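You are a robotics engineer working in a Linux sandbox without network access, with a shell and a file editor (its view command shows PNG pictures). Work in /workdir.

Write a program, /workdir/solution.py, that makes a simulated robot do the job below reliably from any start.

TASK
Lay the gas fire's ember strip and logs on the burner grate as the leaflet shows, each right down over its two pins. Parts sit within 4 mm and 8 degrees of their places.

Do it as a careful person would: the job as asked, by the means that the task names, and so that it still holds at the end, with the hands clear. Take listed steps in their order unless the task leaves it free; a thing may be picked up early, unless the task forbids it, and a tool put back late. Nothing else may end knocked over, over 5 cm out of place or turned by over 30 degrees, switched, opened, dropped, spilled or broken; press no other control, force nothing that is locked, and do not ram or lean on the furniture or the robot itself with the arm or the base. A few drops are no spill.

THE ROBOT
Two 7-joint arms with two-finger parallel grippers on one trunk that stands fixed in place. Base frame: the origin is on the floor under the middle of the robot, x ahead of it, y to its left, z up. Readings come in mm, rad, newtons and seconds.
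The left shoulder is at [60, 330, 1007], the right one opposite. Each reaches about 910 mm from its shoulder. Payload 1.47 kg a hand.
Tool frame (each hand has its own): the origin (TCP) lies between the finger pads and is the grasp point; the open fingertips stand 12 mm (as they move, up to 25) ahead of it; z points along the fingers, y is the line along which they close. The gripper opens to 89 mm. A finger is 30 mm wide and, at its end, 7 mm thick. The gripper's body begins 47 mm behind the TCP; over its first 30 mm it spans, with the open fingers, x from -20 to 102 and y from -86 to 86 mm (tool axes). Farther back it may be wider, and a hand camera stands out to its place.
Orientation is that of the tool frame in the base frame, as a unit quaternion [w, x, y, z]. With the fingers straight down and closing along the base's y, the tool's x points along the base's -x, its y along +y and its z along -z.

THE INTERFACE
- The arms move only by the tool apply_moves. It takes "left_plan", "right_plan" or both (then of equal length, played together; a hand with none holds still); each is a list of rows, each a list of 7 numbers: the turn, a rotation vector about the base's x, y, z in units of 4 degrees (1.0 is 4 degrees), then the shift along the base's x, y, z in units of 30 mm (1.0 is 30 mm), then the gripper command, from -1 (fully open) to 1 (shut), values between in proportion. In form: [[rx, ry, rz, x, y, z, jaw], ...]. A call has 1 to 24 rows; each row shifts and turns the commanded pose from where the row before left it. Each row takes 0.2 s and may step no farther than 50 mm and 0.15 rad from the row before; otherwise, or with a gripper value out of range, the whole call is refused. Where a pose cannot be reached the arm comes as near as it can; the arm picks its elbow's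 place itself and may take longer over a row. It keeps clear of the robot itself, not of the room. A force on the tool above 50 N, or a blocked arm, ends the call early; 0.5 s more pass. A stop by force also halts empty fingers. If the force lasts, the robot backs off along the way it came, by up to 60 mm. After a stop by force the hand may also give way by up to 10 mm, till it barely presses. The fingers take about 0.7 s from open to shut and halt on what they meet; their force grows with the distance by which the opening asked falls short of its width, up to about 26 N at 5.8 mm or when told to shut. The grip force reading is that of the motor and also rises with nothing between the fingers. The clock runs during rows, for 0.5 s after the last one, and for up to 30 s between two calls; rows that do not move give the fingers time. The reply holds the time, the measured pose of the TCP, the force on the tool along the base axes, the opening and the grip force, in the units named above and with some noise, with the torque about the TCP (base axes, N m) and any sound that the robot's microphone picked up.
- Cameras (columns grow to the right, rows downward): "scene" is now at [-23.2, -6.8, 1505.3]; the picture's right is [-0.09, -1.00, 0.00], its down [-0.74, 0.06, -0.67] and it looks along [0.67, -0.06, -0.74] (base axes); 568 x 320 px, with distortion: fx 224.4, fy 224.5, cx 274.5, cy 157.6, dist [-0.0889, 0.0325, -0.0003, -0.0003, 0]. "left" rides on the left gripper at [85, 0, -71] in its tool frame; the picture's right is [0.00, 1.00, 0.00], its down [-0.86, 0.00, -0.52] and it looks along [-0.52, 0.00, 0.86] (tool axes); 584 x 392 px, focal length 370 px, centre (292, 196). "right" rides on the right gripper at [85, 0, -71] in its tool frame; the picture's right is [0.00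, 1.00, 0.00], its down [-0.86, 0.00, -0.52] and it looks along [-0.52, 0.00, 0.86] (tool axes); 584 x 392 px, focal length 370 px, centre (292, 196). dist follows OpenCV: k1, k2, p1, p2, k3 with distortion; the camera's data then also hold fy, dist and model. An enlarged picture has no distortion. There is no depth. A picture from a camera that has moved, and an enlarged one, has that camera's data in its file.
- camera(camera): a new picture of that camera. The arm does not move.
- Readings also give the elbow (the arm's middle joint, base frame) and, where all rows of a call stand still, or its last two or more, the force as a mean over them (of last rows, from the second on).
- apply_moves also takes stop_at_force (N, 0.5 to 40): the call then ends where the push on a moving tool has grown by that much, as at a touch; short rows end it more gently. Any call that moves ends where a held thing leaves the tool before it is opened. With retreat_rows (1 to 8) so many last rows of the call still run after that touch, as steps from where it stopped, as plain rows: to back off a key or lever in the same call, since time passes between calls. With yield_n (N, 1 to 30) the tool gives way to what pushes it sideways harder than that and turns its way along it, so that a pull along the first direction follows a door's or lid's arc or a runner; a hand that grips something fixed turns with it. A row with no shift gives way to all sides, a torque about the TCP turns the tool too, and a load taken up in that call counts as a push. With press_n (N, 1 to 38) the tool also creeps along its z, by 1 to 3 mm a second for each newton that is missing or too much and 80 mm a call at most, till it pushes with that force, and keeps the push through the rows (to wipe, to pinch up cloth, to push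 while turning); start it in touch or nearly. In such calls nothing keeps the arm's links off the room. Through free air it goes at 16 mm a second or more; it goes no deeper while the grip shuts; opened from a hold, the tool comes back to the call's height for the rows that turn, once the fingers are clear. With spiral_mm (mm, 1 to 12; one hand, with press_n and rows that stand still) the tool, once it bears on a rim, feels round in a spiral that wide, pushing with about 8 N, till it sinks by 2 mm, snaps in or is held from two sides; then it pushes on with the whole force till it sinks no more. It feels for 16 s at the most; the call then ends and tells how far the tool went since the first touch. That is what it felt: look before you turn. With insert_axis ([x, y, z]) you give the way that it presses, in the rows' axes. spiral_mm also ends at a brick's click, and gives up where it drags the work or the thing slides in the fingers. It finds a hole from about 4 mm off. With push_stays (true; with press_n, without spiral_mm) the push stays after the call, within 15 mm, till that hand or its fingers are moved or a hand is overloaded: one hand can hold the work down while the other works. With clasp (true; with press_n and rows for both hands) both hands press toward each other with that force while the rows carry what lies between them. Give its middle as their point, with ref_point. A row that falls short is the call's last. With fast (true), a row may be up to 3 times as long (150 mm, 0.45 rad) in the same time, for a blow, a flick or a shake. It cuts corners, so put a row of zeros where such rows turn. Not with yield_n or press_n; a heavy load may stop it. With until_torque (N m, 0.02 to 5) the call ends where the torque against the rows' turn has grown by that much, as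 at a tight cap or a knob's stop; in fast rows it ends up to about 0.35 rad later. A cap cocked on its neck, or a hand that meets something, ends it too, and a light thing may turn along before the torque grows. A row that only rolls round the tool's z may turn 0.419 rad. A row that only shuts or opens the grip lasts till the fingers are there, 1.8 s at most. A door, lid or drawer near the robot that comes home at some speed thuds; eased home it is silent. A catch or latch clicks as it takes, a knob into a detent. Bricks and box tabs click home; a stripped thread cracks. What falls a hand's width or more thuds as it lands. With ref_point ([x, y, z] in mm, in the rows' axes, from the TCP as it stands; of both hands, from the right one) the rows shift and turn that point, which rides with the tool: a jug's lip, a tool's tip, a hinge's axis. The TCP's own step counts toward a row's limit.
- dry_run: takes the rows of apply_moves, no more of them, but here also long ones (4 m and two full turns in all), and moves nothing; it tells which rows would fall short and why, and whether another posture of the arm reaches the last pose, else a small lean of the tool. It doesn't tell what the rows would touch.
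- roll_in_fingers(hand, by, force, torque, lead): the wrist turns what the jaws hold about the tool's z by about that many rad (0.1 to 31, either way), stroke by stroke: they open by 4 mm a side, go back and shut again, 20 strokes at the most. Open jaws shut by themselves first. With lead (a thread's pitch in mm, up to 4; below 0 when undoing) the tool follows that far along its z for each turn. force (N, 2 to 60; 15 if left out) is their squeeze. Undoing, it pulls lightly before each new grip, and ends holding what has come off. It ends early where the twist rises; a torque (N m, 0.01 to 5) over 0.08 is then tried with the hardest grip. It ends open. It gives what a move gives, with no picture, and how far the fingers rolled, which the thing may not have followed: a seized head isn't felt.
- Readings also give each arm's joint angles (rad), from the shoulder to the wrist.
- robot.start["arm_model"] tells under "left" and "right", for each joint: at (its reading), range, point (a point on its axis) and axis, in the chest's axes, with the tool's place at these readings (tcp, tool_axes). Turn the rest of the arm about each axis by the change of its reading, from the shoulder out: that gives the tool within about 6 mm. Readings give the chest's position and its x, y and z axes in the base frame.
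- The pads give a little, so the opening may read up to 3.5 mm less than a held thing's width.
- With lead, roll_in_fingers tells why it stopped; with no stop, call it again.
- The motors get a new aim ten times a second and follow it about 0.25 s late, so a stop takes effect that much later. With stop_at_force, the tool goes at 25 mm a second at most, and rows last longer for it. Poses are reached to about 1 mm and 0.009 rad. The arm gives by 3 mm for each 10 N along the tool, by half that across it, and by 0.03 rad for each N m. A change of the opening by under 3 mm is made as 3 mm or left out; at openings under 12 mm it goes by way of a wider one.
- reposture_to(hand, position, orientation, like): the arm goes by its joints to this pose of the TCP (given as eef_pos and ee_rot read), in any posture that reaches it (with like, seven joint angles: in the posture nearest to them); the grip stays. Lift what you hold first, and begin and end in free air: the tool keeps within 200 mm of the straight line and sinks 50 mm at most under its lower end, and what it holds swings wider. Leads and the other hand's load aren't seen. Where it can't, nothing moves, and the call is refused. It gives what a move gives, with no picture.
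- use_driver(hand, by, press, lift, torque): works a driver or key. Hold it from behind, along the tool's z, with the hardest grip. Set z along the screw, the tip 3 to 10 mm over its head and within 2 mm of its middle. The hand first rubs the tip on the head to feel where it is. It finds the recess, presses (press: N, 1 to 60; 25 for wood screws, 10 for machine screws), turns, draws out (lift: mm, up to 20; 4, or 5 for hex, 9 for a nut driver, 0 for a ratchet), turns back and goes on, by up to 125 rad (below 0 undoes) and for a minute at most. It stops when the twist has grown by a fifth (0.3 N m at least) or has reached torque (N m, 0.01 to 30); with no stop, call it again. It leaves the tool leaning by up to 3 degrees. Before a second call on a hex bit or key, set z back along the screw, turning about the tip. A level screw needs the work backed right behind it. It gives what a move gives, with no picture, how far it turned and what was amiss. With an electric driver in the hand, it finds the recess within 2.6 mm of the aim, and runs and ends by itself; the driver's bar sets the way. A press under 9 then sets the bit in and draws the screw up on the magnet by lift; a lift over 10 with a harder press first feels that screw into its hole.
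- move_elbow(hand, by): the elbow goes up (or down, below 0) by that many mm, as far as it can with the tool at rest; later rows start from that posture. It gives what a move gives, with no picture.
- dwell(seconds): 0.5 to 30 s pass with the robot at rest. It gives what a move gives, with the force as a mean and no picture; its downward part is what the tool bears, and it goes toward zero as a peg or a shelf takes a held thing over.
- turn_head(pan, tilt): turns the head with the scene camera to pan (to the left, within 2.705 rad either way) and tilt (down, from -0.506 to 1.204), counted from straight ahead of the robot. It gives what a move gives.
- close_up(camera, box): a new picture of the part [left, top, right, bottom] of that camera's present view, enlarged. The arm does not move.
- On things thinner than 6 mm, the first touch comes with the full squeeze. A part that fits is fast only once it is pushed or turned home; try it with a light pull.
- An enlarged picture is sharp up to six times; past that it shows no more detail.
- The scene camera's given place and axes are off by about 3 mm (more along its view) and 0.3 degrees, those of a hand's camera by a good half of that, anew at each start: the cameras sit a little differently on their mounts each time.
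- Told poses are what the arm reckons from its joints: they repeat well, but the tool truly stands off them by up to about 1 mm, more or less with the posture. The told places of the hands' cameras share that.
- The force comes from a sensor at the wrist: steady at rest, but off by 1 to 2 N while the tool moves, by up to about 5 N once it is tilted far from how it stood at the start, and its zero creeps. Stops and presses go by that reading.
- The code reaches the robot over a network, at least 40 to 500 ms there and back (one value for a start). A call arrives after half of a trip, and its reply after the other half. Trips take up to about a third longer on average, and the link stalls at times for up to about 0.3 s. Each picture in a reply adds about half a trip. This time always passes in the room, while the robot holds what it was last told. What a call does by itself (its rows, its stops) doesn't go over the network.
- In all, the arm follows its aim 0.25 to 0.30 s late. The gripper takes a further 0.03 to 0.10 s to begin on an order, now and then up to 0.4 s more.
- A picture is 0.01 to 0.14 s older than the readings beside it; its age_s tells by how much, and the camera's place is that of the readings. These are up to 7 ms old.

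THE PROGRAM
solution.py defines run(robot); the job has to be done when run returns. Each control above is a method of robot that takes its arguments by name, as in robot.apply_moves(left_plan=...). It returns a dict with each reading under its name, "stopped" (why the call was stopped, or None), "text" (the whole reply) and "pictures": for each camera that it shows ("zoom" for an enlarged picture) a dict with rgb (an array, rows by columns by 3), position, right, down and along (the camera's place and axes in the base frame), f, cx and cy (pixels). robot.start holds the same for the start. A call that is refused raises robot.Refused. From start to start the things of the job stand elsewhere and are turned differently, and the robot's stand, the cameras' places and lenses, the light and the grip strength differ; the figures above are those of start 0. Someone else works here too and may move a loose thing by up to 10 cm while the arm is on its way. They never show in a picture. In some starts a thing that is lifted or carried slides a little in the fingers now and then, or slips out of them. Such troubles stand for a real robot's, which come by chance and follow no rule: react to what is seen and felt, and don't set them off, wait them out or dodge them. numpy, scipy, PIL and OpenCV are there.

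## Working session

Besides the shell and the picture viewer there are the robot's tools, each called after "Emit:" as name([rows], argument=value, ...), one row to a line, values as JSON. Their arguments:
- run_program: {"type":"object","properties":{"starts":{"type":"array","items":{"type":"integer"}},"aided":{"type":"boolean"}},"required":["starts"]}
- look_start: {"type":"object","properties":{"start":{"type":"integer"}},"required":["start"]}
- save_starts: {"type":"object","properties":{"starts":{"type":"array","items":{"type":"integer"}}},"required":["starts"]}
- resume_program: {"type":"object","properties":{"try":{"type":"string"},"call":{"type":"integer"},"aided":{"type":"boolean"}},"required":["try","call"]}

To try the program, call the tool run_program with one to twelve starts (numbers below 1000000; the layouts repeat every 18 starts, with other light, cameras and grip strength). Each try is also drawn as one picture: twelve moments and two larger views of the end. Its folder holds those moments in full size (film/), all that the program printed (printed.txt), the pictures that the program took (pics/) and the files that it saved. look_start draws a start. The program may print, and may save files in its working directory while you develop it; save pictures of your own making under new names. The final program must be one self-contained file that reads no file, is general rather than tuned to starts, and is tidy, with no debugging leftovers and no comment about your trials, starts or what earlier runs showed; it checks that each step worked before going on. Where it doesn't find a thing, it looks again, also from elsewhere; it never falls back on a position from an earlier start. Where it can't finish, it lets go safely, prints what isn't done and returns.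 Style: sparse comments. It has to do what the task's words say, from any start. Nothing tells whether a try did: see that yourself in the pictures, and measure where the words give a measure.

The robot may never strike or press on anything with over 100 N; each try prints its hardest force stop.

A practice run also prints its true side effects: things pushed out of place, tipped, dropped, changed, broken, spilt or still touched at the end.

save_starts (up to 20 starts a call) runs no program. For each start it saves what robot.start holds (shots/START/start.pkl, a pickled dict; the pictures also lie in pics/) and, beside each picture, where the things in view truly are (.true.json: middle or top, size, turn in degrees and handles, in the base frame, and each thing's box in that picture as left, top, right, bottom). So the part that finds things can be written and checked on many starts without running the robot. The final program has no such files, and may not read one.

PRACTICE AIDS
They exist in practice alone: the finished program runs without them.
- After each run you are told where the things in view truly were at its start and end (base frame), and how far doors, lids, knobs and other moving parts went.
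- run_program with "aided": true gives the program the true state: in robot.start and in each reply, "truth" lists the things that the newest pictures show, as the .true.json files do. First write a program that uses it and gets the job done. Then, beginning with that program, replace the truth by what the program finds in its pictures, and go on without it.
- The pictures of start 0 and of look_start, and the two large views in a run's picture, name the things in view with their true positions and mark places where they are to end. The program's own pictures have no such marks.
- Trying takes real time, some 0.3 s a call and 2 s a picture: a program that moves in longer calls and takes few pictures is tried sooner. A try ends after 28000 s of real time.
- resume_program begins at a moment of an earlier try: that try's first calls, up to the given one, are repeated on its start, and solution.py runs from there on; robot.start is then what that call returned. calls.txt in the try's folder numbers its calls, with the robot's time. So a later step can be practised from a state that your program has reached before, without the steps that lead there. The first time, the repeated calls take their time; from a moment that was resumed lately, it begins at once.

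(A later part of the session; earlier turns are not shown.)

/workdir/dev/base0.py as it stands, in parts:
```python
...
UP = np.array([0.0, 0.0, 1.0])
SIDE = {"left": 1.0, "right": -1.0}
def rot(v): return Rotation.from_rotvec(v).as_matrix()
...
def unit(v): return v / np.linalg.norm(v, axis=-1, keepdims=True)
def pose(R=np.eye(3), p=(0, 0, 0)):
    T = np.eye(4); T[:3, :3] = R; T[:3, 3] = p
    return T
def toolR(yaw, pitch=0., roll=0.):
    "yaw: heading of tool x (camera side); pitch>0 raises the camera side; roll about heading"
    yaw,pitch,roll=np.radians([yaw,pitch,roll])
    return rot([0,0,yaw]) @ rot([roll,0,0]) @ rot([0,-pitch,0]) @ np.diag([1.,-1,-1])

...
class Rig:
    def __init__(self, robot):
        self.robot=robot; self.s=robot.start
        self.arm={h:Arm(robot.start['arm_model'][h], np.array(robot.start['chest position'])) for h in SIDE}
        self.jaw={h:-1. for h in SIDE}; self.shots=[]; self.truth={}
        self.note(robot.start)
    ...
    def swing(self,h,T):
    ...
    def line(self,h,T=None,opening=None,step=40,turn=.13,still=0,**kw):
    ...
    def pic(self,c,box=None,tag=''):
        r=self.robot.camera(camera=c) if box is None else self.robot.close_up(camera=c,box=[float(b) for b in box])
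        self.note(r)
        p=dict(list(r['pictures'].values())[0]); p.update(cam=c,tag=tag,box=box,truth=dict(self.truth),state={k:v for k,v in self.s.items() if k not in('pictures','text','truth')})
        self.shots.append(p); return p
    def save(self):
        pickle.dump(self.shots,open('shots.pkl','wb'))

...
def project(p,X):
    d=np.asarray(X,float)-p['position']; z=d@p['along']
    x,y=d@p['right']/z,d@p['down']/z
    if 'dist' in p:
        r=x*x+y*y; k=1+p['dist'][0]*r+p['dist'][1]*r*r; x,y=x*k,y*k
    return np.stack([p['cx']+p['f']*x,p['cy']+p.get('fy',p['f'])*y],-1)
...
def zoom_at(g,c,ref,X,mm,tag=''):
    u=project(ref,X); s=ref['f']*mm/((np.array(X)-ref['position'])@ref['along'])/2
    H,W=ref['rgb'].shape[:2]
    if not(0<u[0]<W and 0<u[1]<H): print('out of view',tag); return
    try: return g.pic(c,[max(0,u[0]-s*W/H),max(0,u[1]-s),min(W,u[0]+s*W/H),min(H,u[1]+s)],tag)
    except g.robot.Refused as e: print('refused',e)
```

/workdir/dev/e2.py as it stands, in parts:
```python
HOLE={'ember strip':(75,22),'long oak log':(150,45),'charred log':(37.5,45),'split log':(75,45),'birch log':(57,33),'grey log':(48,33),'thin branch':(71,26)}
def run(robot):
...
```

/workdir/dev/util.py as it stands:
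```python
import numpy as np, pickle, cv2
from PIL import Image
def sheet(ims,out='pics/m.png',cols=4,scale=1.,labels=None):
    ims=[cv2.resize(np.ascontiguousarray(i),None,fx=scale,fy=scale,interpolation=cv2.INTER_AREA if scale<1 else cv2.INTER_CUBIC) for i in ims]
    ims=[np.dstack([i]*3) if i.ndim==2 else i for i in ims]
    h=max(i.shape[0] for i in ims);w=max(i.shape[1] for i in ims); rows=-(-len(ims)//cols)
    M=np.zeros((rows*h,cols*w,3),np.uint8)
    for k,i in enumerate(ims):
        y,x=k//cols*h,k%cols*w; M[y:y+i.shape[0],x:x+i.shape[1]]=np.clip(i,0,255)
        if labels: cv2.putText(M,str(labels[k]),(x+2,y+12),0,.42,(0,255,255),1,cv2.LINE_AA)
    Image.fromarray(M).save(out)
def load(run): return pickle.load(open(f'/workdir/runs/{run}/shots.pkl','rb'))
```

View /workdir/pics/m.png

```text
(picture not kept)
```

```bash
cd /workdir; cat > dev/vis0.py <<'EOF'
import sys; sys.path.insert(0,'/workdir/dev')
from util import *
from base0 import *
from scipy.optimize import least_squares
def sample(img,uv):
    uv=np.asarray(uv,np.float32)-0.5*PIX
    sh=uv.shape[:-1]; m=uv.reshape(-1,sh[-1],2) if uv.ndim>2 else uv[None]
    o=cv2.remap(img,m[...,0],m[...,1],cv2.INTER_LINEAR,borderMode=cv2.BORDER_CONSTANT,borderValue=[np.nan]*4)
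    return o.reshape(sh+img.shape[2:])
PIX=1
def lum(p): return p['rgb'].astype(np.float32).mean(2)
def find_hole(p,X,R=np.eye(3),reach=10.,r=3.75):
    s=0.25; n=int((reach+r+2)/s); ax=np.arange(-n,n+1)*s
    gx,gy=np.meshgrid(ax,ax)
    L=lum(p)
    I=sample(L,project(p,X+gx[...,None]*R[:,0]+gy[...,None]*R[:,1]))
    I=cv2.GaussianBlur(np.log(I+8),(0,0),1.2)
    dx,dy=[np.nan_to_num(cv2.Sobel(I,cv2.CV_32F,a,1-a)/8) for a in (1,0)]
    m=np.hypot(dx,dy)+.03; k=int(r/s)+4
    kx,ky=np.meshgrid(*[np.arange(-k,k+1)*s]*2); kr=np.hypot(kx,ky)+1e-6
    w=np.exp(-.5*((kr-r)/.3)**2); w/=w.sum()
    sc=cv2.filter2D(dx/m,-1,w*kx/kr)+cv2.filter2D(dy/m,-1,w*ky/kr)
    sc[np.hypot(gx,gy)>reach]=-1
    i=np.unravel_index(sc.argmax(),sc.shape); c=np.array([gx[i],gy[i]])
    a=np.arange(72)*np.pi/36; D=np.stack([np.cos(a),np.sin(a)],1); t=np.arange(-1.5,1.51,.05); rr=r
    for it in range(2):
        Q=c+D[:,None]*(rr+t)[None,:,None]
        P=sample(L,project(p,X+Q@R[:,:2].T))
        G=np.nan_to_num(np.gradient(cv2.GaussianBlur(P,(0,0),sigmaX=3,sigmaY=.7),axis=1))
        e=t[G.argmax(1)]; A=np.c_[D,np.ones(72)]; W=(G.max(1)>0)*1.; W0=W.copy()
        for sg in (.6,.3,.2,.15,.15):
            x=np.linalg.lstsq(A*W[:,None],e*W,rcond=None)[0]; res=e-A@x; W=W0/(1+(res/sg)**2)
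        c=c+x[:2]; rr+=x[2]
    C=X+R[:,:2]@c
    return dict(X=C,uv=project(p,C),r=rr,score=sc[i],inl=(np.abs(res)<.25).mean(),ring=project(p,C+rr*D@R[:,:2].T))
def adjust(p,x):
    B=np.stack([p['right'],p['down'],p['along']],1); q=dict(p)
    q['position']=p['position']+B@x[:3]; q['right'],q['down'],q['along']=(B@rot(x[3:]/1000)).T
    return q
def ray(p,uv):
    return unit(p['along']+(uv[0]-p['cx'])/p['f']*p['right']+(uv[1]-p['cy'])/p['f']*p['down'])
def tri(obs):
    A=np.zeros((3,3));b=np.zeros(3)
    for p,uv in obs:
        d=ray(p,uv);M=np.eye(3)-np.outer(d,d);A+=M;b+=M@p['position']
    X=np.linalg.solve(A,b)
    return X,[np.linalg.norm(np.cross(X-p['position'],ray(p,uv))) for p,uv in obs]
EOF
cat > dev/a1.py <<'EOF'
from vis0 import *
np.set_printoptions(precision=2,suppress=True,linewidth=170)
HOLE={'ember strip':(75,22),'long oak log':(150,45),'charred log':(37.5,45),'split log':(75,45),'birch log':(57,33),'grey log':(48,33),'thin branch':(71,26)}
S=load('006_start10'); truth=S[-1]['truth']
def holes(n):
    t=truth[n]; a=np.radians(t['yaw']); d,z=HOLE[n]
    return [np.array([t['centre'][0]+s*d*np.cos(a),t['centre'][1]+s*d*np.sin(a),740+z]) for s in(-1,1)]
keys=[f'{n}/{i}' for n in HOLE for i in (0,1)]; P=np.array([x for n in HOLE for x in holes(n)])
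cams=['scene','left','right']; C=np.zeros((3,6))
for rep in range(2):
  obs=[];ims=[];lab=[]
  for s in S:
    if s['tag'] in keys:
        k=keys.index(s['tag']);c=cams.index(s['cam']); h=find_hole(adjust(s,C[c]),P[k])
        if h['score']>.3 and h['inl']>.5: obs.append((s,c,k,h))
        u=h['uv'];w=np.ptp(h['ring'],axis=0).max();z=50/w
        im=cv2.warpAffine(s['rgb'],np.array([[z,0,50-z*(u[0]-.5)],[0,z,50-z*(u[1]-.5)]]),(100,100))
        for q in (h['ring'][::4]-u)*z+50: im[int(round(q[1])),int(round(q[0]))]=[0,255,0]
        ims.append(im);lab.append(f"{h['score']:.2f} {h['inl']:.1f} {h['r']:.1f}")
  def f(x,show=False):
    C=x[:18].reshape(3,6);P=x[18:].reshape(-1,3);r=[]
    for s,c,k,h in obs:
        p=adjust(s,C[c]); r.append((project(p,P[k])-h['uv'])*np.linalg.norm(P[k]-p['position'])/p['f'])
    if show: return np.array(r)
    return np.r_[np.ravel(r)/.3,(C/np.array([[3]*3+[5]*3,[2]*3+[3]*3,[2]*3+[3]*3])).ravel()]
  sol=least_squares(f,np.r_[C.ravel(),P.ravel()],loss='soft_l1'); x=sol.x
  C=x[:18].reshape(3,6);P=x[18:].reshape(-1,3)
sheet(ims,cols=15,labels=lab)
print(C); print(np.sqrt(np.diag(np.linalg.inv(sol.jac.T@sol.jac)))[:24]); r=f(x,True); print(r.std(0),np.abs(r).max())
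for j,n in enumerate(HOLE):
    a,b=P[2*j:2*j+2]; print(n,(a+b)/2,truth[n]['centre'],'d',np.linalg.norm(a-b).round(2),'z',a[2].round(2)-740,b[2].round(2)-740,'yaw',np.degrees(np.arctan2(*(b-a)[1::-1])).round(2),truth[n]['yaw'],'r',np.median([h['r'] for s,c,k,h in obs if k//2==j]).round(2))
last=None
for (s,c,k,h),e in zip(obs,r):
    key=tuple(np.round(s['position']/20))
    if key!=last: print('\n',s['cam'],end=' ')
    last=key; print(e,end='')
np.save('dev/cal10.npy',C)
EOF
python3 dev/a1.py
```

```text
[[-1.57 -1.07 -1.16  0.   -2.34 -3.51]
 [-0.67  0.45  3.11 -2.24 -1.61 -2.87]
 [ 2.14  0.38 -0.34  1.51 -0.56 -2.24]]
[1.89 1.71 0.5  1.63 1.61 0.39 0.53 0.54 0.73 1.36 1.25 1.93 0.44 0.44 0.6  1.08 1.07 1.27 0.25 0.2  0.57 0.4  0.2  0.62]
[0.24 0.13] 0.8471309139634933
ember strip [699.12 279.54 761.59] [699.0, 280.0, 751.0] d 150.03 z 21.57000000000005 21.610000000000014 yaw 1.85 2.0 r 4.41
long oak log [742.03 199.35 788.13] [742.0, 200.0, 773.0] d 299.11 z 47.52999999999997 48.74000000000001 yaw -0.61 -1.0 r 4.4
charred log [ 732.51 -600.64  787.23] [732.0, -601.0, 773.0] d 75.01 z 47.15999999999997 47.309999999999945 yaw -87.19 -87.0 r 4.42
split log [ 647.13 -314.28  787.92] [647.0, -314.0, 773.0] d 149.92 z 47.940000000000055 47.89999999999998 yaw -0.59 -1.0 r 4.39
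birch log [ 665.53 -411.12  775.51] [665.0, -411.0, 767.0] d 114.53 z 35.50999999999999 35.5 yaw -0.69 -1.0 r 4.4
grey log [655.66 376.75 775.68] [656.0, 377.0, 767.0] d 99.37 z 35.620000000000005 35.75 yaw 23.07 23.0 r 4.42
thin branch [ 878.65 -444.59  765.56] [878.0, -445.0, 753.0] d 143.88 z 25.279999999999973 25.840000000000032 yaw 96.79 97.0 r 4.4

 scene [0.04 0.05][ 0.08 -0.16][-0.06  0.17][-0.05  0.03][-0.04 -0.05][0.07 0.08][-0.09 -0.18][-0.04 -0.03][0.13 0.02][ 0.04 -0.01][-0.06 -0.01][ 0.04 -0.01][-0.06  0.02][-0.01  0.03]
 right [-0.03 -0.07][0.04 0.  ][-0.12 -0.1 ][-0.07 -0.05][-0.03 -0.02][-0.02  0.04][ 0.1  -0.06]
 right [-0.07 -0.14][ 0.01 -0.05][ 0.01 -0.06][-0.01 -0.05][-0.07 -0.1 ][-0.02 -0.18][-0.08 -0.28]
 right [-0.05  0.16][-0.01  0.1 ][0.03 0.13][0.03 0.13][0.01 0.11][0.04 0.01][-0.17  0.02][-0.19  0.02]
 right [0.13 0.07][0.14 0.06][0.08 0.21][0.11 0.13][0.12 0.03][ 0.02 -0.08][0.09 0.02]
 left [ 0.46 -0.06][ 0.43 -0.04][0.4  0.02][ 0.47 -0.07][0.42 0.03]
 left [-0.54 -0.21][-0.62 -0.05][-0.79  0.12][-0.52  0.06][-0.85  0.09]
 left [ 0.18 -0.03][-0.07  0.06][0.18 0.02][-0.04  0.07][0.21 0.16][0.1  0.23]
 left [-0.05 -0.11][-0.64  0.18][-0.03  0.01][-0.24  0.16][0.01 0.13][-0.1   0.27]
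 left [ 0.24 -0.45][-0.12 -0.35][ 0.17 -0.18][-0.   -0.15][ 0.05 -0.1 ][0.01 0.  ]
```

View /workdir/pics/m.png

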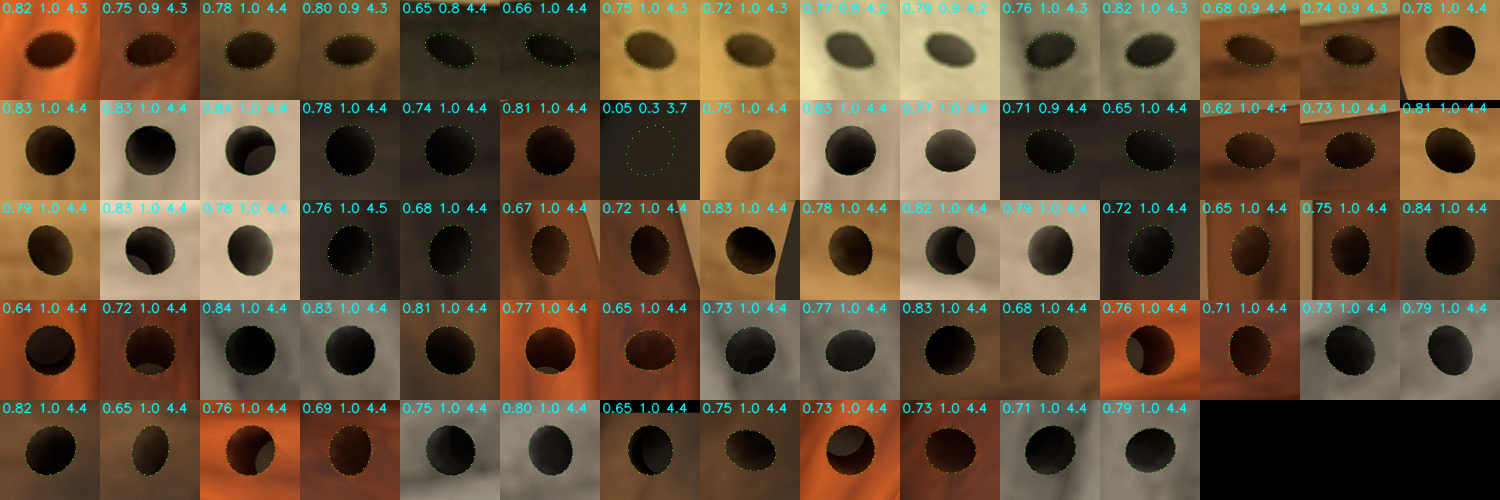

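```bash
cd /workdir; cat > dev/a2.py <<'EOF'
from vis0 import *
S=load('006_start10'); C=np.load('dev/cal10.npy'); cams=['scene','left','right']
G=[adjust(s,C[cams.index(s['cam'])]) for s in S if s['tag']=='grate']
print(len(G))
sheet([G[i]['rgb'] for i in (9,10,12,14,22,23)],cols=3)
EOF
python3 dev/a2.py
```

```text
41
```

View /workdir/pics/m.png

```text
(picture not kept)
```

```bash
cd /workdir; cat > dev/a2.py <<'EOF'
from vis0 import *
import itertools
np.set_printoptions(precision=2,suppress=True,linewidth=170)
S=load('006_start10'); C=np.load('dev/cal10.npy'); cams=['scene','left','right']
G=[adjust(s,C[cams.index(s['cam'])]) for s in S if s['tag']=='grate']
view=[0]+[1+i//5 for i in range(40)]
names='a b z0 z1 w yf yb zb py pz pang pw pt'.split()
g0=np.array([180,100,5,30,6,-120,105,42,-130,73,25,6,6.])
def boxes(g):
    a,b,z0,z1,w,yf,yb,zb,py,pz,pang,pw,pt=g
    B=[(pose(p=[0,0,(z0+z1)/2]),np.array([a,b,(z1-z0)/2]))]
    for x in np.arange(-2,3)*75:
        B.append((pose(p=[x,(yf+yb)/2,(z1+zb)/2]),np.array([w,(yb-yf)/2,(zb-z1)/2])))
        R=rot([np.radians(pang),0,0]); B.append((pose(R,np.array([x,py,pz])-20*R[:,2]),np.array([pw,pt,20])))
    return B
SG=np.array(list(itertools.product((-1,1),repeat=3)))
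def ap(T,X): return X@T[:3,:3].T+T[:3,3]
def outline(p,T,B,reach):
    L=np.log(cv2.GaussianBlur(lum(p),(0,0),.8)+10); Ll=cv2.GaussianBlur(lum(p),(0,0),.8)
    mask=np.zeros(L.shape,np.float32); pts=[]
    for k,(M,h) in enumerate(B):
        W=T@M; cv2.fillConvexPoly(mask,cv2.convexHull(np.round((project(p,ap(W,SG*h))-.5)*16).astype(np.int32)),1,shift=4)
        eye=W[:3,:3].T@(p['position']-W[:3,3])
        for ax in range(3):
            i,j=(ax+1)%3,(ax+2)%3
            for si in(-1,1):
                for sj in(-1,1):
                    if (si*eye[i]>h[i])!=(sj*eye[j]>h[j]):
                        for t in np.linspace(-1,1,max(2,int(h[ax]/2)))*(1-3/h[ax]):
                            u=np.zeros(3);u[ax]=t;u[i]=si;u[j]=sj
                            n=unit(np.cross(np.eye(3)[ax],u*h-eye)); n*=np.sign(n[i]*si+n[j]*sj)
                            pts.append(np.r_[k,u,ap(W,u*h),W[:3,:3]@n])
    pts=np.array(pts); X,N=pts[:,4:7],pts[:,7:]
    ok=(sample(mask,project(p,X+2*N))==0)&(sample(mask,project(p,X+4*N))==0); pts=pts[ok]; X,N=pts[:,4:7],pts[:,7:]
    if not len(pts): return pts,X,N
    t=np.arange(-reach-1.5,reach+1.51,.05); uv=project(p,X[:,None]+t[None,:,None]*N[:,None])
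    P=sample(L,uv); Pl=sample(Ll,uv); D=np.nan_to_num(np.gradient(cv2.GaussianBlur(Pl,(0,1),5),axis=1))[:,30:-30]
    i=D.argmax(1); r=np.arange(len(i)); ok=(P[r,i+55]-P[r,i+5]>.55)
    return pts[ok],(X+t[i+30,None]*N)[ok],N[ok]
a=np.radians(-94); x=np.r_[np.array([696,-63])-rot([0,0,a])[:2,:2]@[12,-15.5],a*100,g0,np.zeros(9*3)]
TT=lambda x:pose(rot([0,0,x[2]/100]),[x[0],x[1],740])
for reach in (9,6,4,2,1.5,1.5):
    O=[outline(p,pose(p=x[16:].reshape(-1,3)[v])@TT(x),boxes(x[3:16]),reach) for p,v in zip(G,view)]
    def f(x,show=0):
        T=TT(x);B=boxes(x[3:16]);W=np.array([T@M for M,h in B]);H=np.array([h for M,h in B]);r=[]
        for (pts,E,N),v in zip(O,view):
            k=pts[:,0].astype(int); X=np.einsum('nij,nj->ni',W[k,:3,:3],pts[:,1:4]*H[k])+W[k,:3,3]+x[16:].reshape(-1,3)[v]
            r.append(((E-X)*N).sum(1))
        if show: return r
        return np.r_[np.concatenate(r)/.3,x[16:]*2,(x[3:16]-g0)/20]
    x=least_squares(f,x,loss='cauchy' if reach<5 else 'soft_l1').x
print(x[:2],np.degrees(x[2]/100),dict(zip(names,x[3:16].round(2).tolist()))); print(x[16:].reshape(-1,3))
print([(len(r),float(np.median(np.abs(r)).round(2))) for r in f(x,1) if len(r)])
T=TT(x)
for px,py in [(-150,62),(150,62),(-150,-34),(-75,-34),(0,-34),(150,-34),(-75,-84),(75,-84)]:
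    g=np.stack(np.meshgrid(px+np.arange(-5,5,.2),py+np.arange(-10,10,.2),np.arange(50,72,.3),indexing='ij'),-1); sc=0
    for p,v in zip(G,view):
        if p['box'] is None: continue
        L=lum(p);L=cv2.GaussianBlur(L,(0,0),2)-cv2.GaussianBlur(L,(0,0),4)
        sc=sc+np.nan_to_num(sample(L,project(p,ap(T,g)+x[16:].reshape(-1,3)[v])))
    print(g[np.unravel_index(sc.argmax(),sc.shape)])
ims=[]
for i in (0,6,11,21):
    im=cv2.resize(G[i]['rgb'],None,fx=1.5,fy=1.5)
    for u in project(G[i],O[i][1]): cv2.circle(im,tuple((u*1.5).astype(int).tolist()),1,(0,255,0),-1)
    ims.append(im)
sheet(ims,cols=2,scale=.8)
EOF
python3 dev/a2.py
```

```text
[714.25 -51.8 ] -94.22961427138426 {'a': 178.76, 'b': 99.13, 'z0': 15.35, 'z1': 39.29, 'w': 5.62, 'yf': -126.18, 'yb': 102.91, 'zb': 49.65, 'py': -133.3, 'pz': 74.65, 'pang': 25.24, 'pw': 5.66, 'pt': 4.14}
[[-0.86 -0.36  0.35]
 [ 0.22  0.2  -0.05]
 [ 0.22  0.27 -0.18]
 [-0.17  0.23  0.22]
 [ 0.   -0.21 -0.71]
 [ 0.37  0.27 -0.36]
 [ 0.26  0.12  0.26]
 [-0.92 -0.76 -0.21]
 [-0.39 -0.49  0.5 ]]
[(146, 0.14), (307, 0.15), (27, 0.05), (68, 0.1), (127, 0.2), (122, 0.05), (234, 0.15), (71, 0.15), (78, 0.05), (106, 0.1), (22, 0.44), (249, 0.2), (87, 0.1), (59, 0.05), (117, 0.15), (73, 0.05), (302, 0.15), (19, 0.79), (75, 0.1), (131, 0.15), (111, 0.15), (277, 0.2), (109, 0.14), (92, 0.15), (76, 0.05), (72, 0.1), (286, 0.18), (58, 0.05), (42, 0.0), (92, 0.15), (134, 0.1), (297, 0.15), (84, 0.15), (103, 0.1), (54, 0.15), (95, 0.15), (261, 0.17), (59, 0.15), (95, 0.15), (62, 0.2), (71, 0.1)]
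[-150.    63.4   69.2]
[150.   63.4  68.9]
[-150.   -32.6   69.8]
[-75.  -32.8  69.8]
[  0.  -32.8  70.1]
[150.  -32.8  69.2]
[-74.8 -82.6  69.8]
[ 75.  -82.8  69.8]
```

View /workdir/pics/m.png

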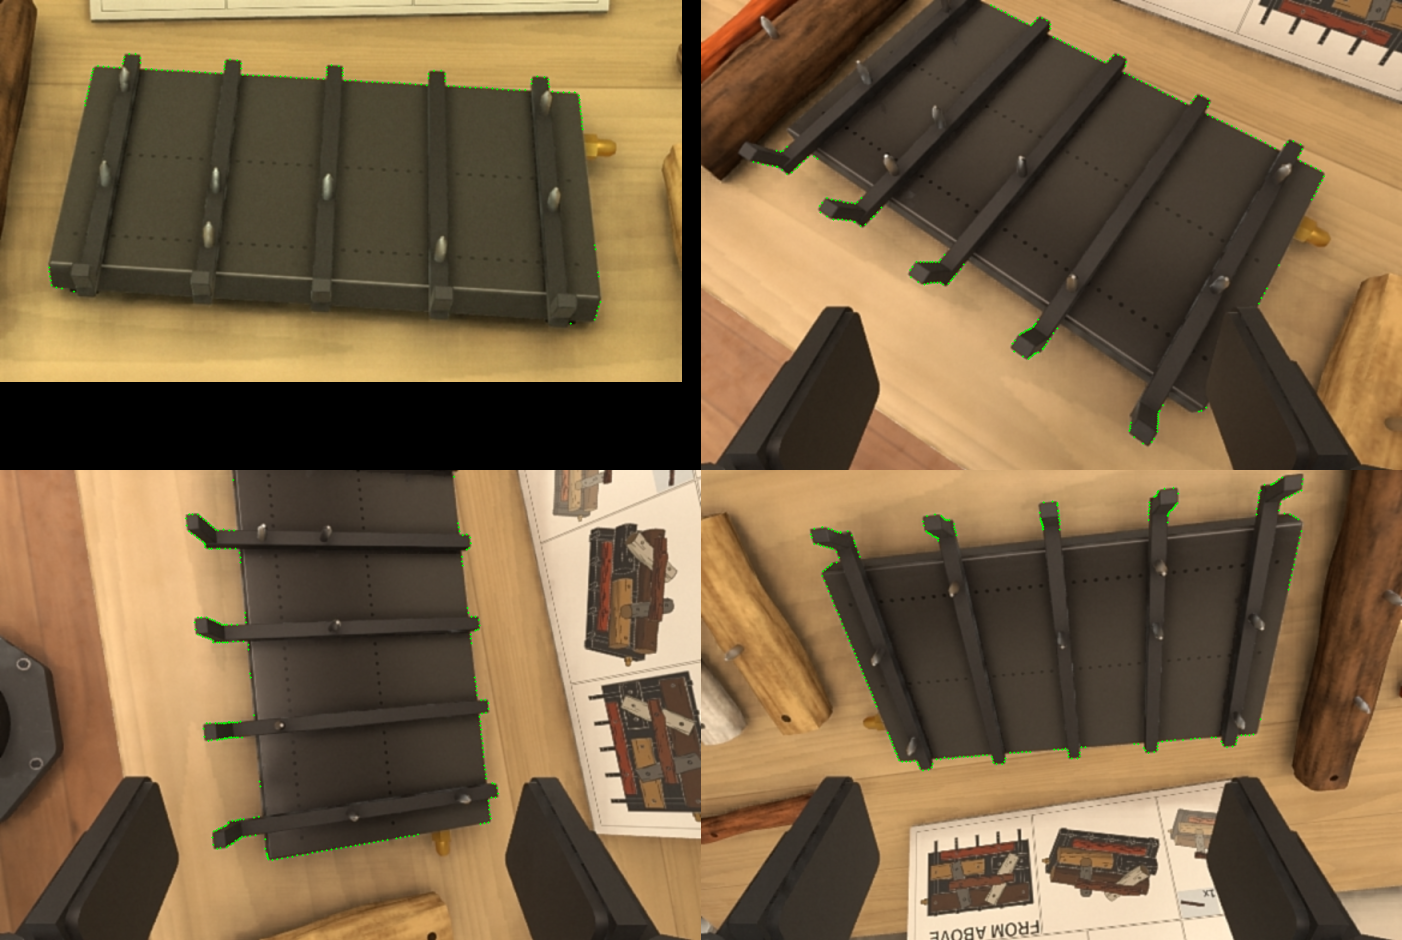

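```bash
cd /workdir; cat > dev/e3.py <<'EOF'
def run(robot):
    g=Rig(robot); g.show=lambda *a:None
    park={h:pose(toolR(SIDE[h]*50,5),[260,SIDE[h]*560,1020]) for h in SIDE}
    for h in SIDE: g.swing(h,park[h])
    g.s=robot.turn_head(pan=-0.1,tilt=0.8)
    ref=g.pic('scene')
    for x in (590,890):
        for y in (-640,-280,80,440):
            u=project(ref,[[x+a*165,y+b*195,760] for a in(-1,1) for b in (-1,1)])
            g.pic('scene',np.r_[np.maximum(u.min(0),0),np.minimum(u.max(0),[568,320])],'tile')
    g.save()
    if abs(robot.start['pictures']['scene']['f']-281.8)<.2:
        eye=ref['position']; p=np.array([450,-150,1150.]); d=unit(eye-p); y=unit(np.cross(UP,d))
        R=np.stack([d,-y,np.cross(d,-y)],1)
        if R[2,2]>0: R=R@np.diag([1,-1,-1])
        R=R@np.diag([1,-1,-1])
        for RR,ops in ((R,(88,60,38)),(R@rot([0,0,np.pi/2]),(50,))):
            if g.swing('right',pose(RR,p)):
                for o in ops:
                    g.line('right',opening=o,still=2); zoom_at(g,'scene',ref,p-RR[:,2]*70,220,'grip')
                    zoom_at(g,'scene',ref,p-RR[:,2]*25,110,'grip')
        g.save()
EOF
cat dev/base0.py dev/e3.py > solution.py
```

```text
(no output)
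```

Emit:
run_program(starts=[10,18,19,20,21,22,23,24,25,26], aided=true)

```text
start 10: the program ran to its end; ended at 16 s after 14 calls; force stops 0; side effects: none; picture: runs/007_start10/film.png
truly, at the start (base frame, mm): burner grate middle [696.0, -63.0, 778.0], turned -94.0 degrees; ember strip middle [699.0, 280.0, 751.0], turned 2.0 degrees; long oak log middle [742.0, 200.0, 773.0], turned -1.0 degrees; charred log middle [732.0, -601.0, 773.0], turned -87.0 degrees; split log middle [647.0, -314.0, 773.0], turned -1.0 degrees; birch log middle [665.0, -411.0, 767.0], turned -1.0 degrees; grey log middle [656.0, 377.0, 767.0], turned 23.0 degrees; thin branch middle [878.0, -445.0, 753.0], turned 97.0 degrees
truly, at the end (base frame, mm): burner grate middle [696.0, -63.0, 778.0], turned -94.0 degrees; ember strip middle [699.0, 280.0, 751.0], turned 2.0 degrees; long oak log middle [742.0, 200.0, 773.0], turned -1.0 degrees; charred log middle [732.0, -601.0, 773.0], turned -87.0 degrees; split log middle [647.0, -314.0, 773.0], turned -1.0 degrees; birch log middle [665.0, -411.0, 767.0], turned -1.0 degrees; grey log middle [656.0, 377.0, 767.0], turned 23.0 degrees; thin branch middle [878.0, -445.0, 753.0], turned 97.0 degrees
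refused it found no way there; nothing moved [-0.8  -2.46  1.59  2.68 -0.6   0.21  2.57] 7.639101378506539e-13
refused it found no way there; nothing moved [ 0.44  0.16  0.39  2.67  3.89  2.36 -2.04] 6.531604440769604e-13

start 18: the program ran to its end; ended at 12 s after 12 calls; force stops 0; side effects: none; picture: runs/007_start18/film.png
truly, at the start (base frame, mm): burner grate middle [725.0, -122.0, 778.0], turned -85.0 degrees; ember strip middle [648.0, 235.0, 751.0], turned 5.0 degrees; long oak log middle [743.0, 144.0, 773.0], turned 7.0 degrees; charred log middle [628.0, -609.0, 773.0], turned 127.0 degrees; split log middle [629.0, -382.0, 773.0], turned -1.0 degrees; birch log middle [628.0, -465.0, 767.0], turned 7.0 degrees; grey log middle [623.0, 367.0, 767.0], turned 162.0 degrees; thin branch middle [807.0, -533.0, 753.0], turned -61.0 degrees
truly, at the end (base frame, mm): burner grate middle [725.0, -122.0, 778.0], turned -85.0 degrees; ember strip middle [648.0, 235.0, 751.0], turned 5.0 degrees; long oak log middle [743.0, 144.0, 773.0], turned 7.0 degrees; charred log middle [628.0, -609.0, 773.0], turned 127.0 degrees; split log middle [629.0, -382.0, 773.0], turned -1.0 degrees; birch log middle [628.0, -465.0, 767.0], turned 7.0 degrees; grey log middle [623.0, 367.0, 767.0], turned 162.0 degrees; thin branch middle [807.0, -533.0, 753.0], turned -61.0 degrees

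start 19: the program ran to its end; ended at 13 s after 12 calls; force stops 0; side effects: none; picture: runs/007_start19/film.png
truly, at the start (base frame, mm): burner grate middle [648.0, -125.0, 778.0], turned -89.0 degrees; ember strip middle [746.0, 244.0, 751.0], turned -7.0 degrees; long oak log middle [749.0, 133.0, 773.0], turned 1.0 degrees; charred log middle [627.0, -605.0, 773.0], turned 102.0 degrees; split log middle [640.0, -372.0, 773.0], turned 6.0 degrees; birch log middle [677.0, -472.0, 767.0], turned -1.0 degrees; grey log middle [575.0, 368.0, 767.0], turned -56.0 degrees
truly, at the end (base frame, mm): burner grate middle [648.0, -125.0, 778.0], turned -89.0 degrees; ember strip middle [746.0, 244.0, 751.0], turned -7.0 degrees; long oak log middle [749.0, 133.0, 773.0], turned 1.0 degrees; charred log middle [627.0, -605.0, 773.0], turned 102.0 degrees; split log middle [640.0, -372.0, 773.0], turned 6.0 degrees; birch log middle [677.0, -472.0, 767.0], turned -1.0 degrees; grey log middle [575.0, 368.0, 767.0], turned -56.0 degrees; thin branch middle [916.0, -491.0, 753.0], turned 152.0 degrees

start 20: the program ran to its end; ended at 10 s after 12 calls; force stops 0; side effects: none; picture: runs/007_start20/film.png
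truly, at the start (base frame, mm): burner grate middle [655.0, -128.0, 778.0], turned -89.0 degrees; ember strip middle [677.0, 255.0, 751.0], turned 14.0 degrees; long oak log middle [724.0, 145.0, 773.0], turned 4.0 degrees; charred log middle [656.0, -589.0, 773.0], turned -74.0 degrees; split log middle [632.0, -375.0, 773.0], turned 0.0 degrees; birch log middle [602.0, -445.0, 767.0], turned -5.0 degrees; grey log middle [684.0, 394.0, 767.0], turned -17.0 degrees; thin branch middle [842.0, -222.0, 753.0], turned -104.0 degrees
truly, at the end (base frame, mm): burner grate middle [655.0, -128.0, 778.0], turned -89.0 degrees; ember strip middle [677.0, 255.0, 751.0], turned 14.0 degrees; long oak log middle [724.0, 145.0, 773.0], turned 4.0 degrees; charred log middle [656.0, -589.0, 773.0], turned -74.0 degrees; split log middle [632.0, -375.0, 773.0], turned 0.0 degrees; birch log middle [602.0, -445.0, 767.0], turned -5.0 degrees; grey log middle [684.0, 394.0, 767.0], turned -17.0 degrees; thin branch middle [842.0, -222.0, 753.0], turned -104.0 degrees

start 21: the program ran to its end; ended at 11 s after 12 calls; force stops 0; side effects: none; picture: runs/007_start21/film.png
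truly, at the start (base frame, mm): burner grate middle [671.0, -164.0, 778.0], turned -85.0 degrees; ember strip middle [685.0, 187.0, 751.0], turned 179.0 degrees; long oak log middle [710.0, 95.0, 773.0], turned 0.0 degrees; charred log middle [663.0, -663.0, 773.0], turned 179.0 degrees; split log middle [626.0, -413.0, 773.0], turned 3.0 degrees; birch log middle [661.0, -522.0, 767.0], turned -28.0 degrees; grey log middle [649.0, 298.0, 767.0], turned 57.0 degrees; thin branch middle [864.0, -233.0, 753.0], turned -87.0 degrees
truly, at the end (base frame, mm): burner grate middle [671.0, -164.0, 778.0], turned -85.0 degrees; ember strip middle [685.0, 187.0, 751.0], turned 179.0 degrees; long oak log middle [710.0, 95.0, 773.0], turned 0.0 degrees; charred log middle [663.0, -663.0, 773.0], turned 179.0 degrees; split log middle [626.0, -413.0, 773.0], turned 3.0 degrees; birch log middle [661.0, -522.0, 767.0], turned -28.0 degrees; grey log middle [649.0, 298.0, 767.0], turned 57.0 degrees; thin branch middle [864.0, -233.0, 753.0], turned -87.0 degrees

start 22: the program ran to its end; ended at 14 s after 12 calls; force stops 0; side effects: none; picture: runs/007_start22/film.png
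truly, at the start (base frame, mm): burner grate middle [685.0, -117.0, 778.0], turned -83.0 degrees; ember strip middle [690.0, 224.0, 751.0], turned -2.0 degrees; long oak log middle [701.0, 150.0, 773.0], turned 5.0 degrees; charred log middle [614.0, -564.0, 773.0], turned -43.0 degrees; split log middle [696.0, -377.0, 773.0], turned 3.0 degrees; birch log middle [671.0, -454.0, 767.0], turned -8.0 degrees; grey log middle [729.0, 334.0, 767.0], turned 70.0 degrees; thin branch middle [854.0, -570.0, 753.0], turned 161.0 degrees
truly, at the end (base frame, mm): burner grate middle [685.0, -117.0, 778.0], turned -83.0 degrees; ember strip middle [690.0, 224.0, 751.0], turned -2.0 degrees; long oak log middle [701.0, 150.0, 773.0], turned 5.0 degrees; charred log middle [614.0, -564.0, 773.0], turned -43.0 degrees; split log middle [696.0, -377.0, 773.0], turned 3.0 degrees; birch log middle [671.0, -454.0, 767.0], turned -8.0 degrees; grey log middle [729.0, 334.0, 767.0], turned 70.0 degrees; thin branch middle [854.0, -570.0, 753.0], turned 161.0 degrees

start 23: the program ran to its end; ended at 12 s after 14 calls; force stops 0; side effects: none; picture: runs/007_start23/film.png
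truly, at the start (base frame, mm): burner grate middle [727.0, -169.0, 778.0], turned -97.0 degrees; ember strip middle [707.0, 183.0, 751.0], turned -4.0 degrees; long oak log middle [738.0, 93.0, 773.0], turned -4.0 degrees; charred log middle [597.0, -663.0, 773.0], turned 116.0 degrees; split log middle [652.0, -423.0, 773.0], turned -3.0 degrees; birch log middle [620.0, -499.0, 767.0], turned -170.0 degrees; grey log middle [637.0, 271.0, 767.0], turned 159.0 degrees; thin branch middle [812.0, -568.0, 753.0], turned 90.0 degrees
truly, at the end (base frame, mm): burner grate middle [727.0, -169.0, 778.0], turned -97.0 degrees; ember strip middle [707.0, 183.0, 751.0], turned -4.0 degrees; long oak log middle [738.0, 93.0, 773.0], turned -4.0 degrees; charred log middle [597.0, -663.0, 773.0], turned 116.0 degrees; split log middle [652.0, -423.0, 773.0], turned -3.0 degrees; birch log middle [620.0, -499.0, 767.0], turned -170.0 degrees; grey log middle [637.0, 271.0, 767.0], turned 159.0 degrees; thin branch middle [812.0, -568.0, 753.0], turned 90.0 degrees
refused it found no way there; nothing moved [-0.8  -2.46  1.59  2.68 -0.6   0.21  2.57] 8.059863635186336e-13
refused it found no way there; nothing moved [ 0.44  0.16  0.38  2.67  3.89  2.36 -2.03] 2.7224814321366497e-13

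start 24: the program ran to its end; ended at 10 s after 12 calls; force stops 0; side effects: none; picture: runs/007_start24/film.png
truly, at the start (base frame, mm): burner grate middle [666.0, -144.0, 778.0], turned -89.0 degrees; ember strip middle [752.0, 208.0, 751.0], turned -8.0 degrees; long oak log middle [691.0, 99.0, 773.0], turned 1.0 degrees; charred log middle [574.0, -675.0, 773.0], turned 2.0 degrees; split log middle [686.0, -401.0, 773.0], turned 3.0 degrees; birch log middle [677.0, -506.0, 767.0], turned -15.0 degrees; grey log middle [646.0, 346.0, 767.0], turned -56.0 degrees; thin branch middle [889.0, -366.0, 753.0], turned 120.0 degrees
truly, at the end (base frame, mm): burner grate middle [666.0, -144.0, 778.0], turned -89.0 degrees; ember strip middle [752.0, 208.0, 751.0], turned -8.0 degrees; long oak log middle [691.0, 99.0, 773.0], turned 1.0 degrees; charred log middle [574.0, -675.0, 773.0], turned 2.0 degrees; split log middle [686.0, -401.0, 773.0], turned 3.0 degrees; birch log middle [677.0, -506.0, 767.0], turned -15.0 degrees; grey log middle [646.0, 346.0, 767.0], turned -56.0 degrees; thin branch middle [889.0, -366.0, 753.0], turned 120.0 degrees

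start 25: the program ran to its end; ended at 14 s after 12 calls; force stops 0; side effects: none; picture: runs/007_start25/film.png
truly, at the start (base frame, mm): burner grate middle [681.0, -95.0, 778.0], turned -92.0 degrees; ember strip middle [711.0, 232.0, 751.0], turned -1.0 degrees; long oak log middle [704.0, 160.0, 773.0], turned 0.0 degrees; charred log middle [630.0, -593.0, 773.0], turned 34.0 degrees; split log middle [668.0, -372.0, 773.0], turned 0.0 degrees; birch log middle [669.0, -454.0, 767.0], turned 13.0 degrees; grey log middle [691.0, 351.0, 767.0], turned 74.0 degrees; thin branch middle [853.0, -505.0, 753.0], turned 80.0 degrees
truly, at the end (base frame, mm): burner grate middle [681.0, -95.0, 778.0], turned -92.0 degrees; ember strip middle [711.0, 232.0, 751.0], turned -1.0 degrees; long oak log middle [704.0, 160.0, 773.0], turned 0.0 degrees; charred log middle [630.0, -593.0, 773.0], turned 34.0 degrees; split log middle [668.0, -372.0, 773.0], turned 0.0 degrees; birch log middle [669.0, -454.0, 767.0], turned 13.0 degrees; grey log middle [691.0, 351.0, 767.0], turned 74.0 degrees; thin branch middle [853.0, -505.0, 753.0], turned 80.0 degrees

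start 26: the program ran to its end; ended at 15 s after 12 calls; force stops 0; side effects: none; picture: runs/007_start26/film.png
truly, at the start (base frame, mm): burner grate middle [717.0, 15.0, 778.0], turned 1.0 degrees; ember strip middle [669.0, 276.0, 751.0], turned 2.0 degrees; long oak log middle [727.0, 213.0, 773.0], turned 0.0 degrees; charred log middle [591.0, -531.0, 773.0], turned 147.0 degrees; split log middle [628.0, -248.0, 773.0], turned 2.0 degrees; birch log middle [661.0, -416.0, 767.0], turned -13.0 degrees; grey log middle [709.0, 433.0, 767.0], turned -33.0 degrees; thin branch middle [818.0, -379.0, 753.0], turned -106.0 degrees
truly, at the end (base frame, mm): burner grate middle [717.0, 15.0, 778.0], turned 1.0 degrees; ember strip middle [669.0, 276.0, 751.0], turned 2.0 degrees; long oak log middle [727.0, 213.0, 773.0], turned 0.0 degrees; charred log middle [591.0, -531.0, 773.0], turned 147.0 degrees; split log middle [628.0, -248.0, 773.0], turned 2.0 degrees; birch log middle [661.0, -416.0, 767.0], turned -13.0 degrees; grey log middle [709.0, 433.0, 767.0], turned -33.0 degrees; thin branch middle [818.0, -379.0, 753.0], turned -106.0 degrees
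```

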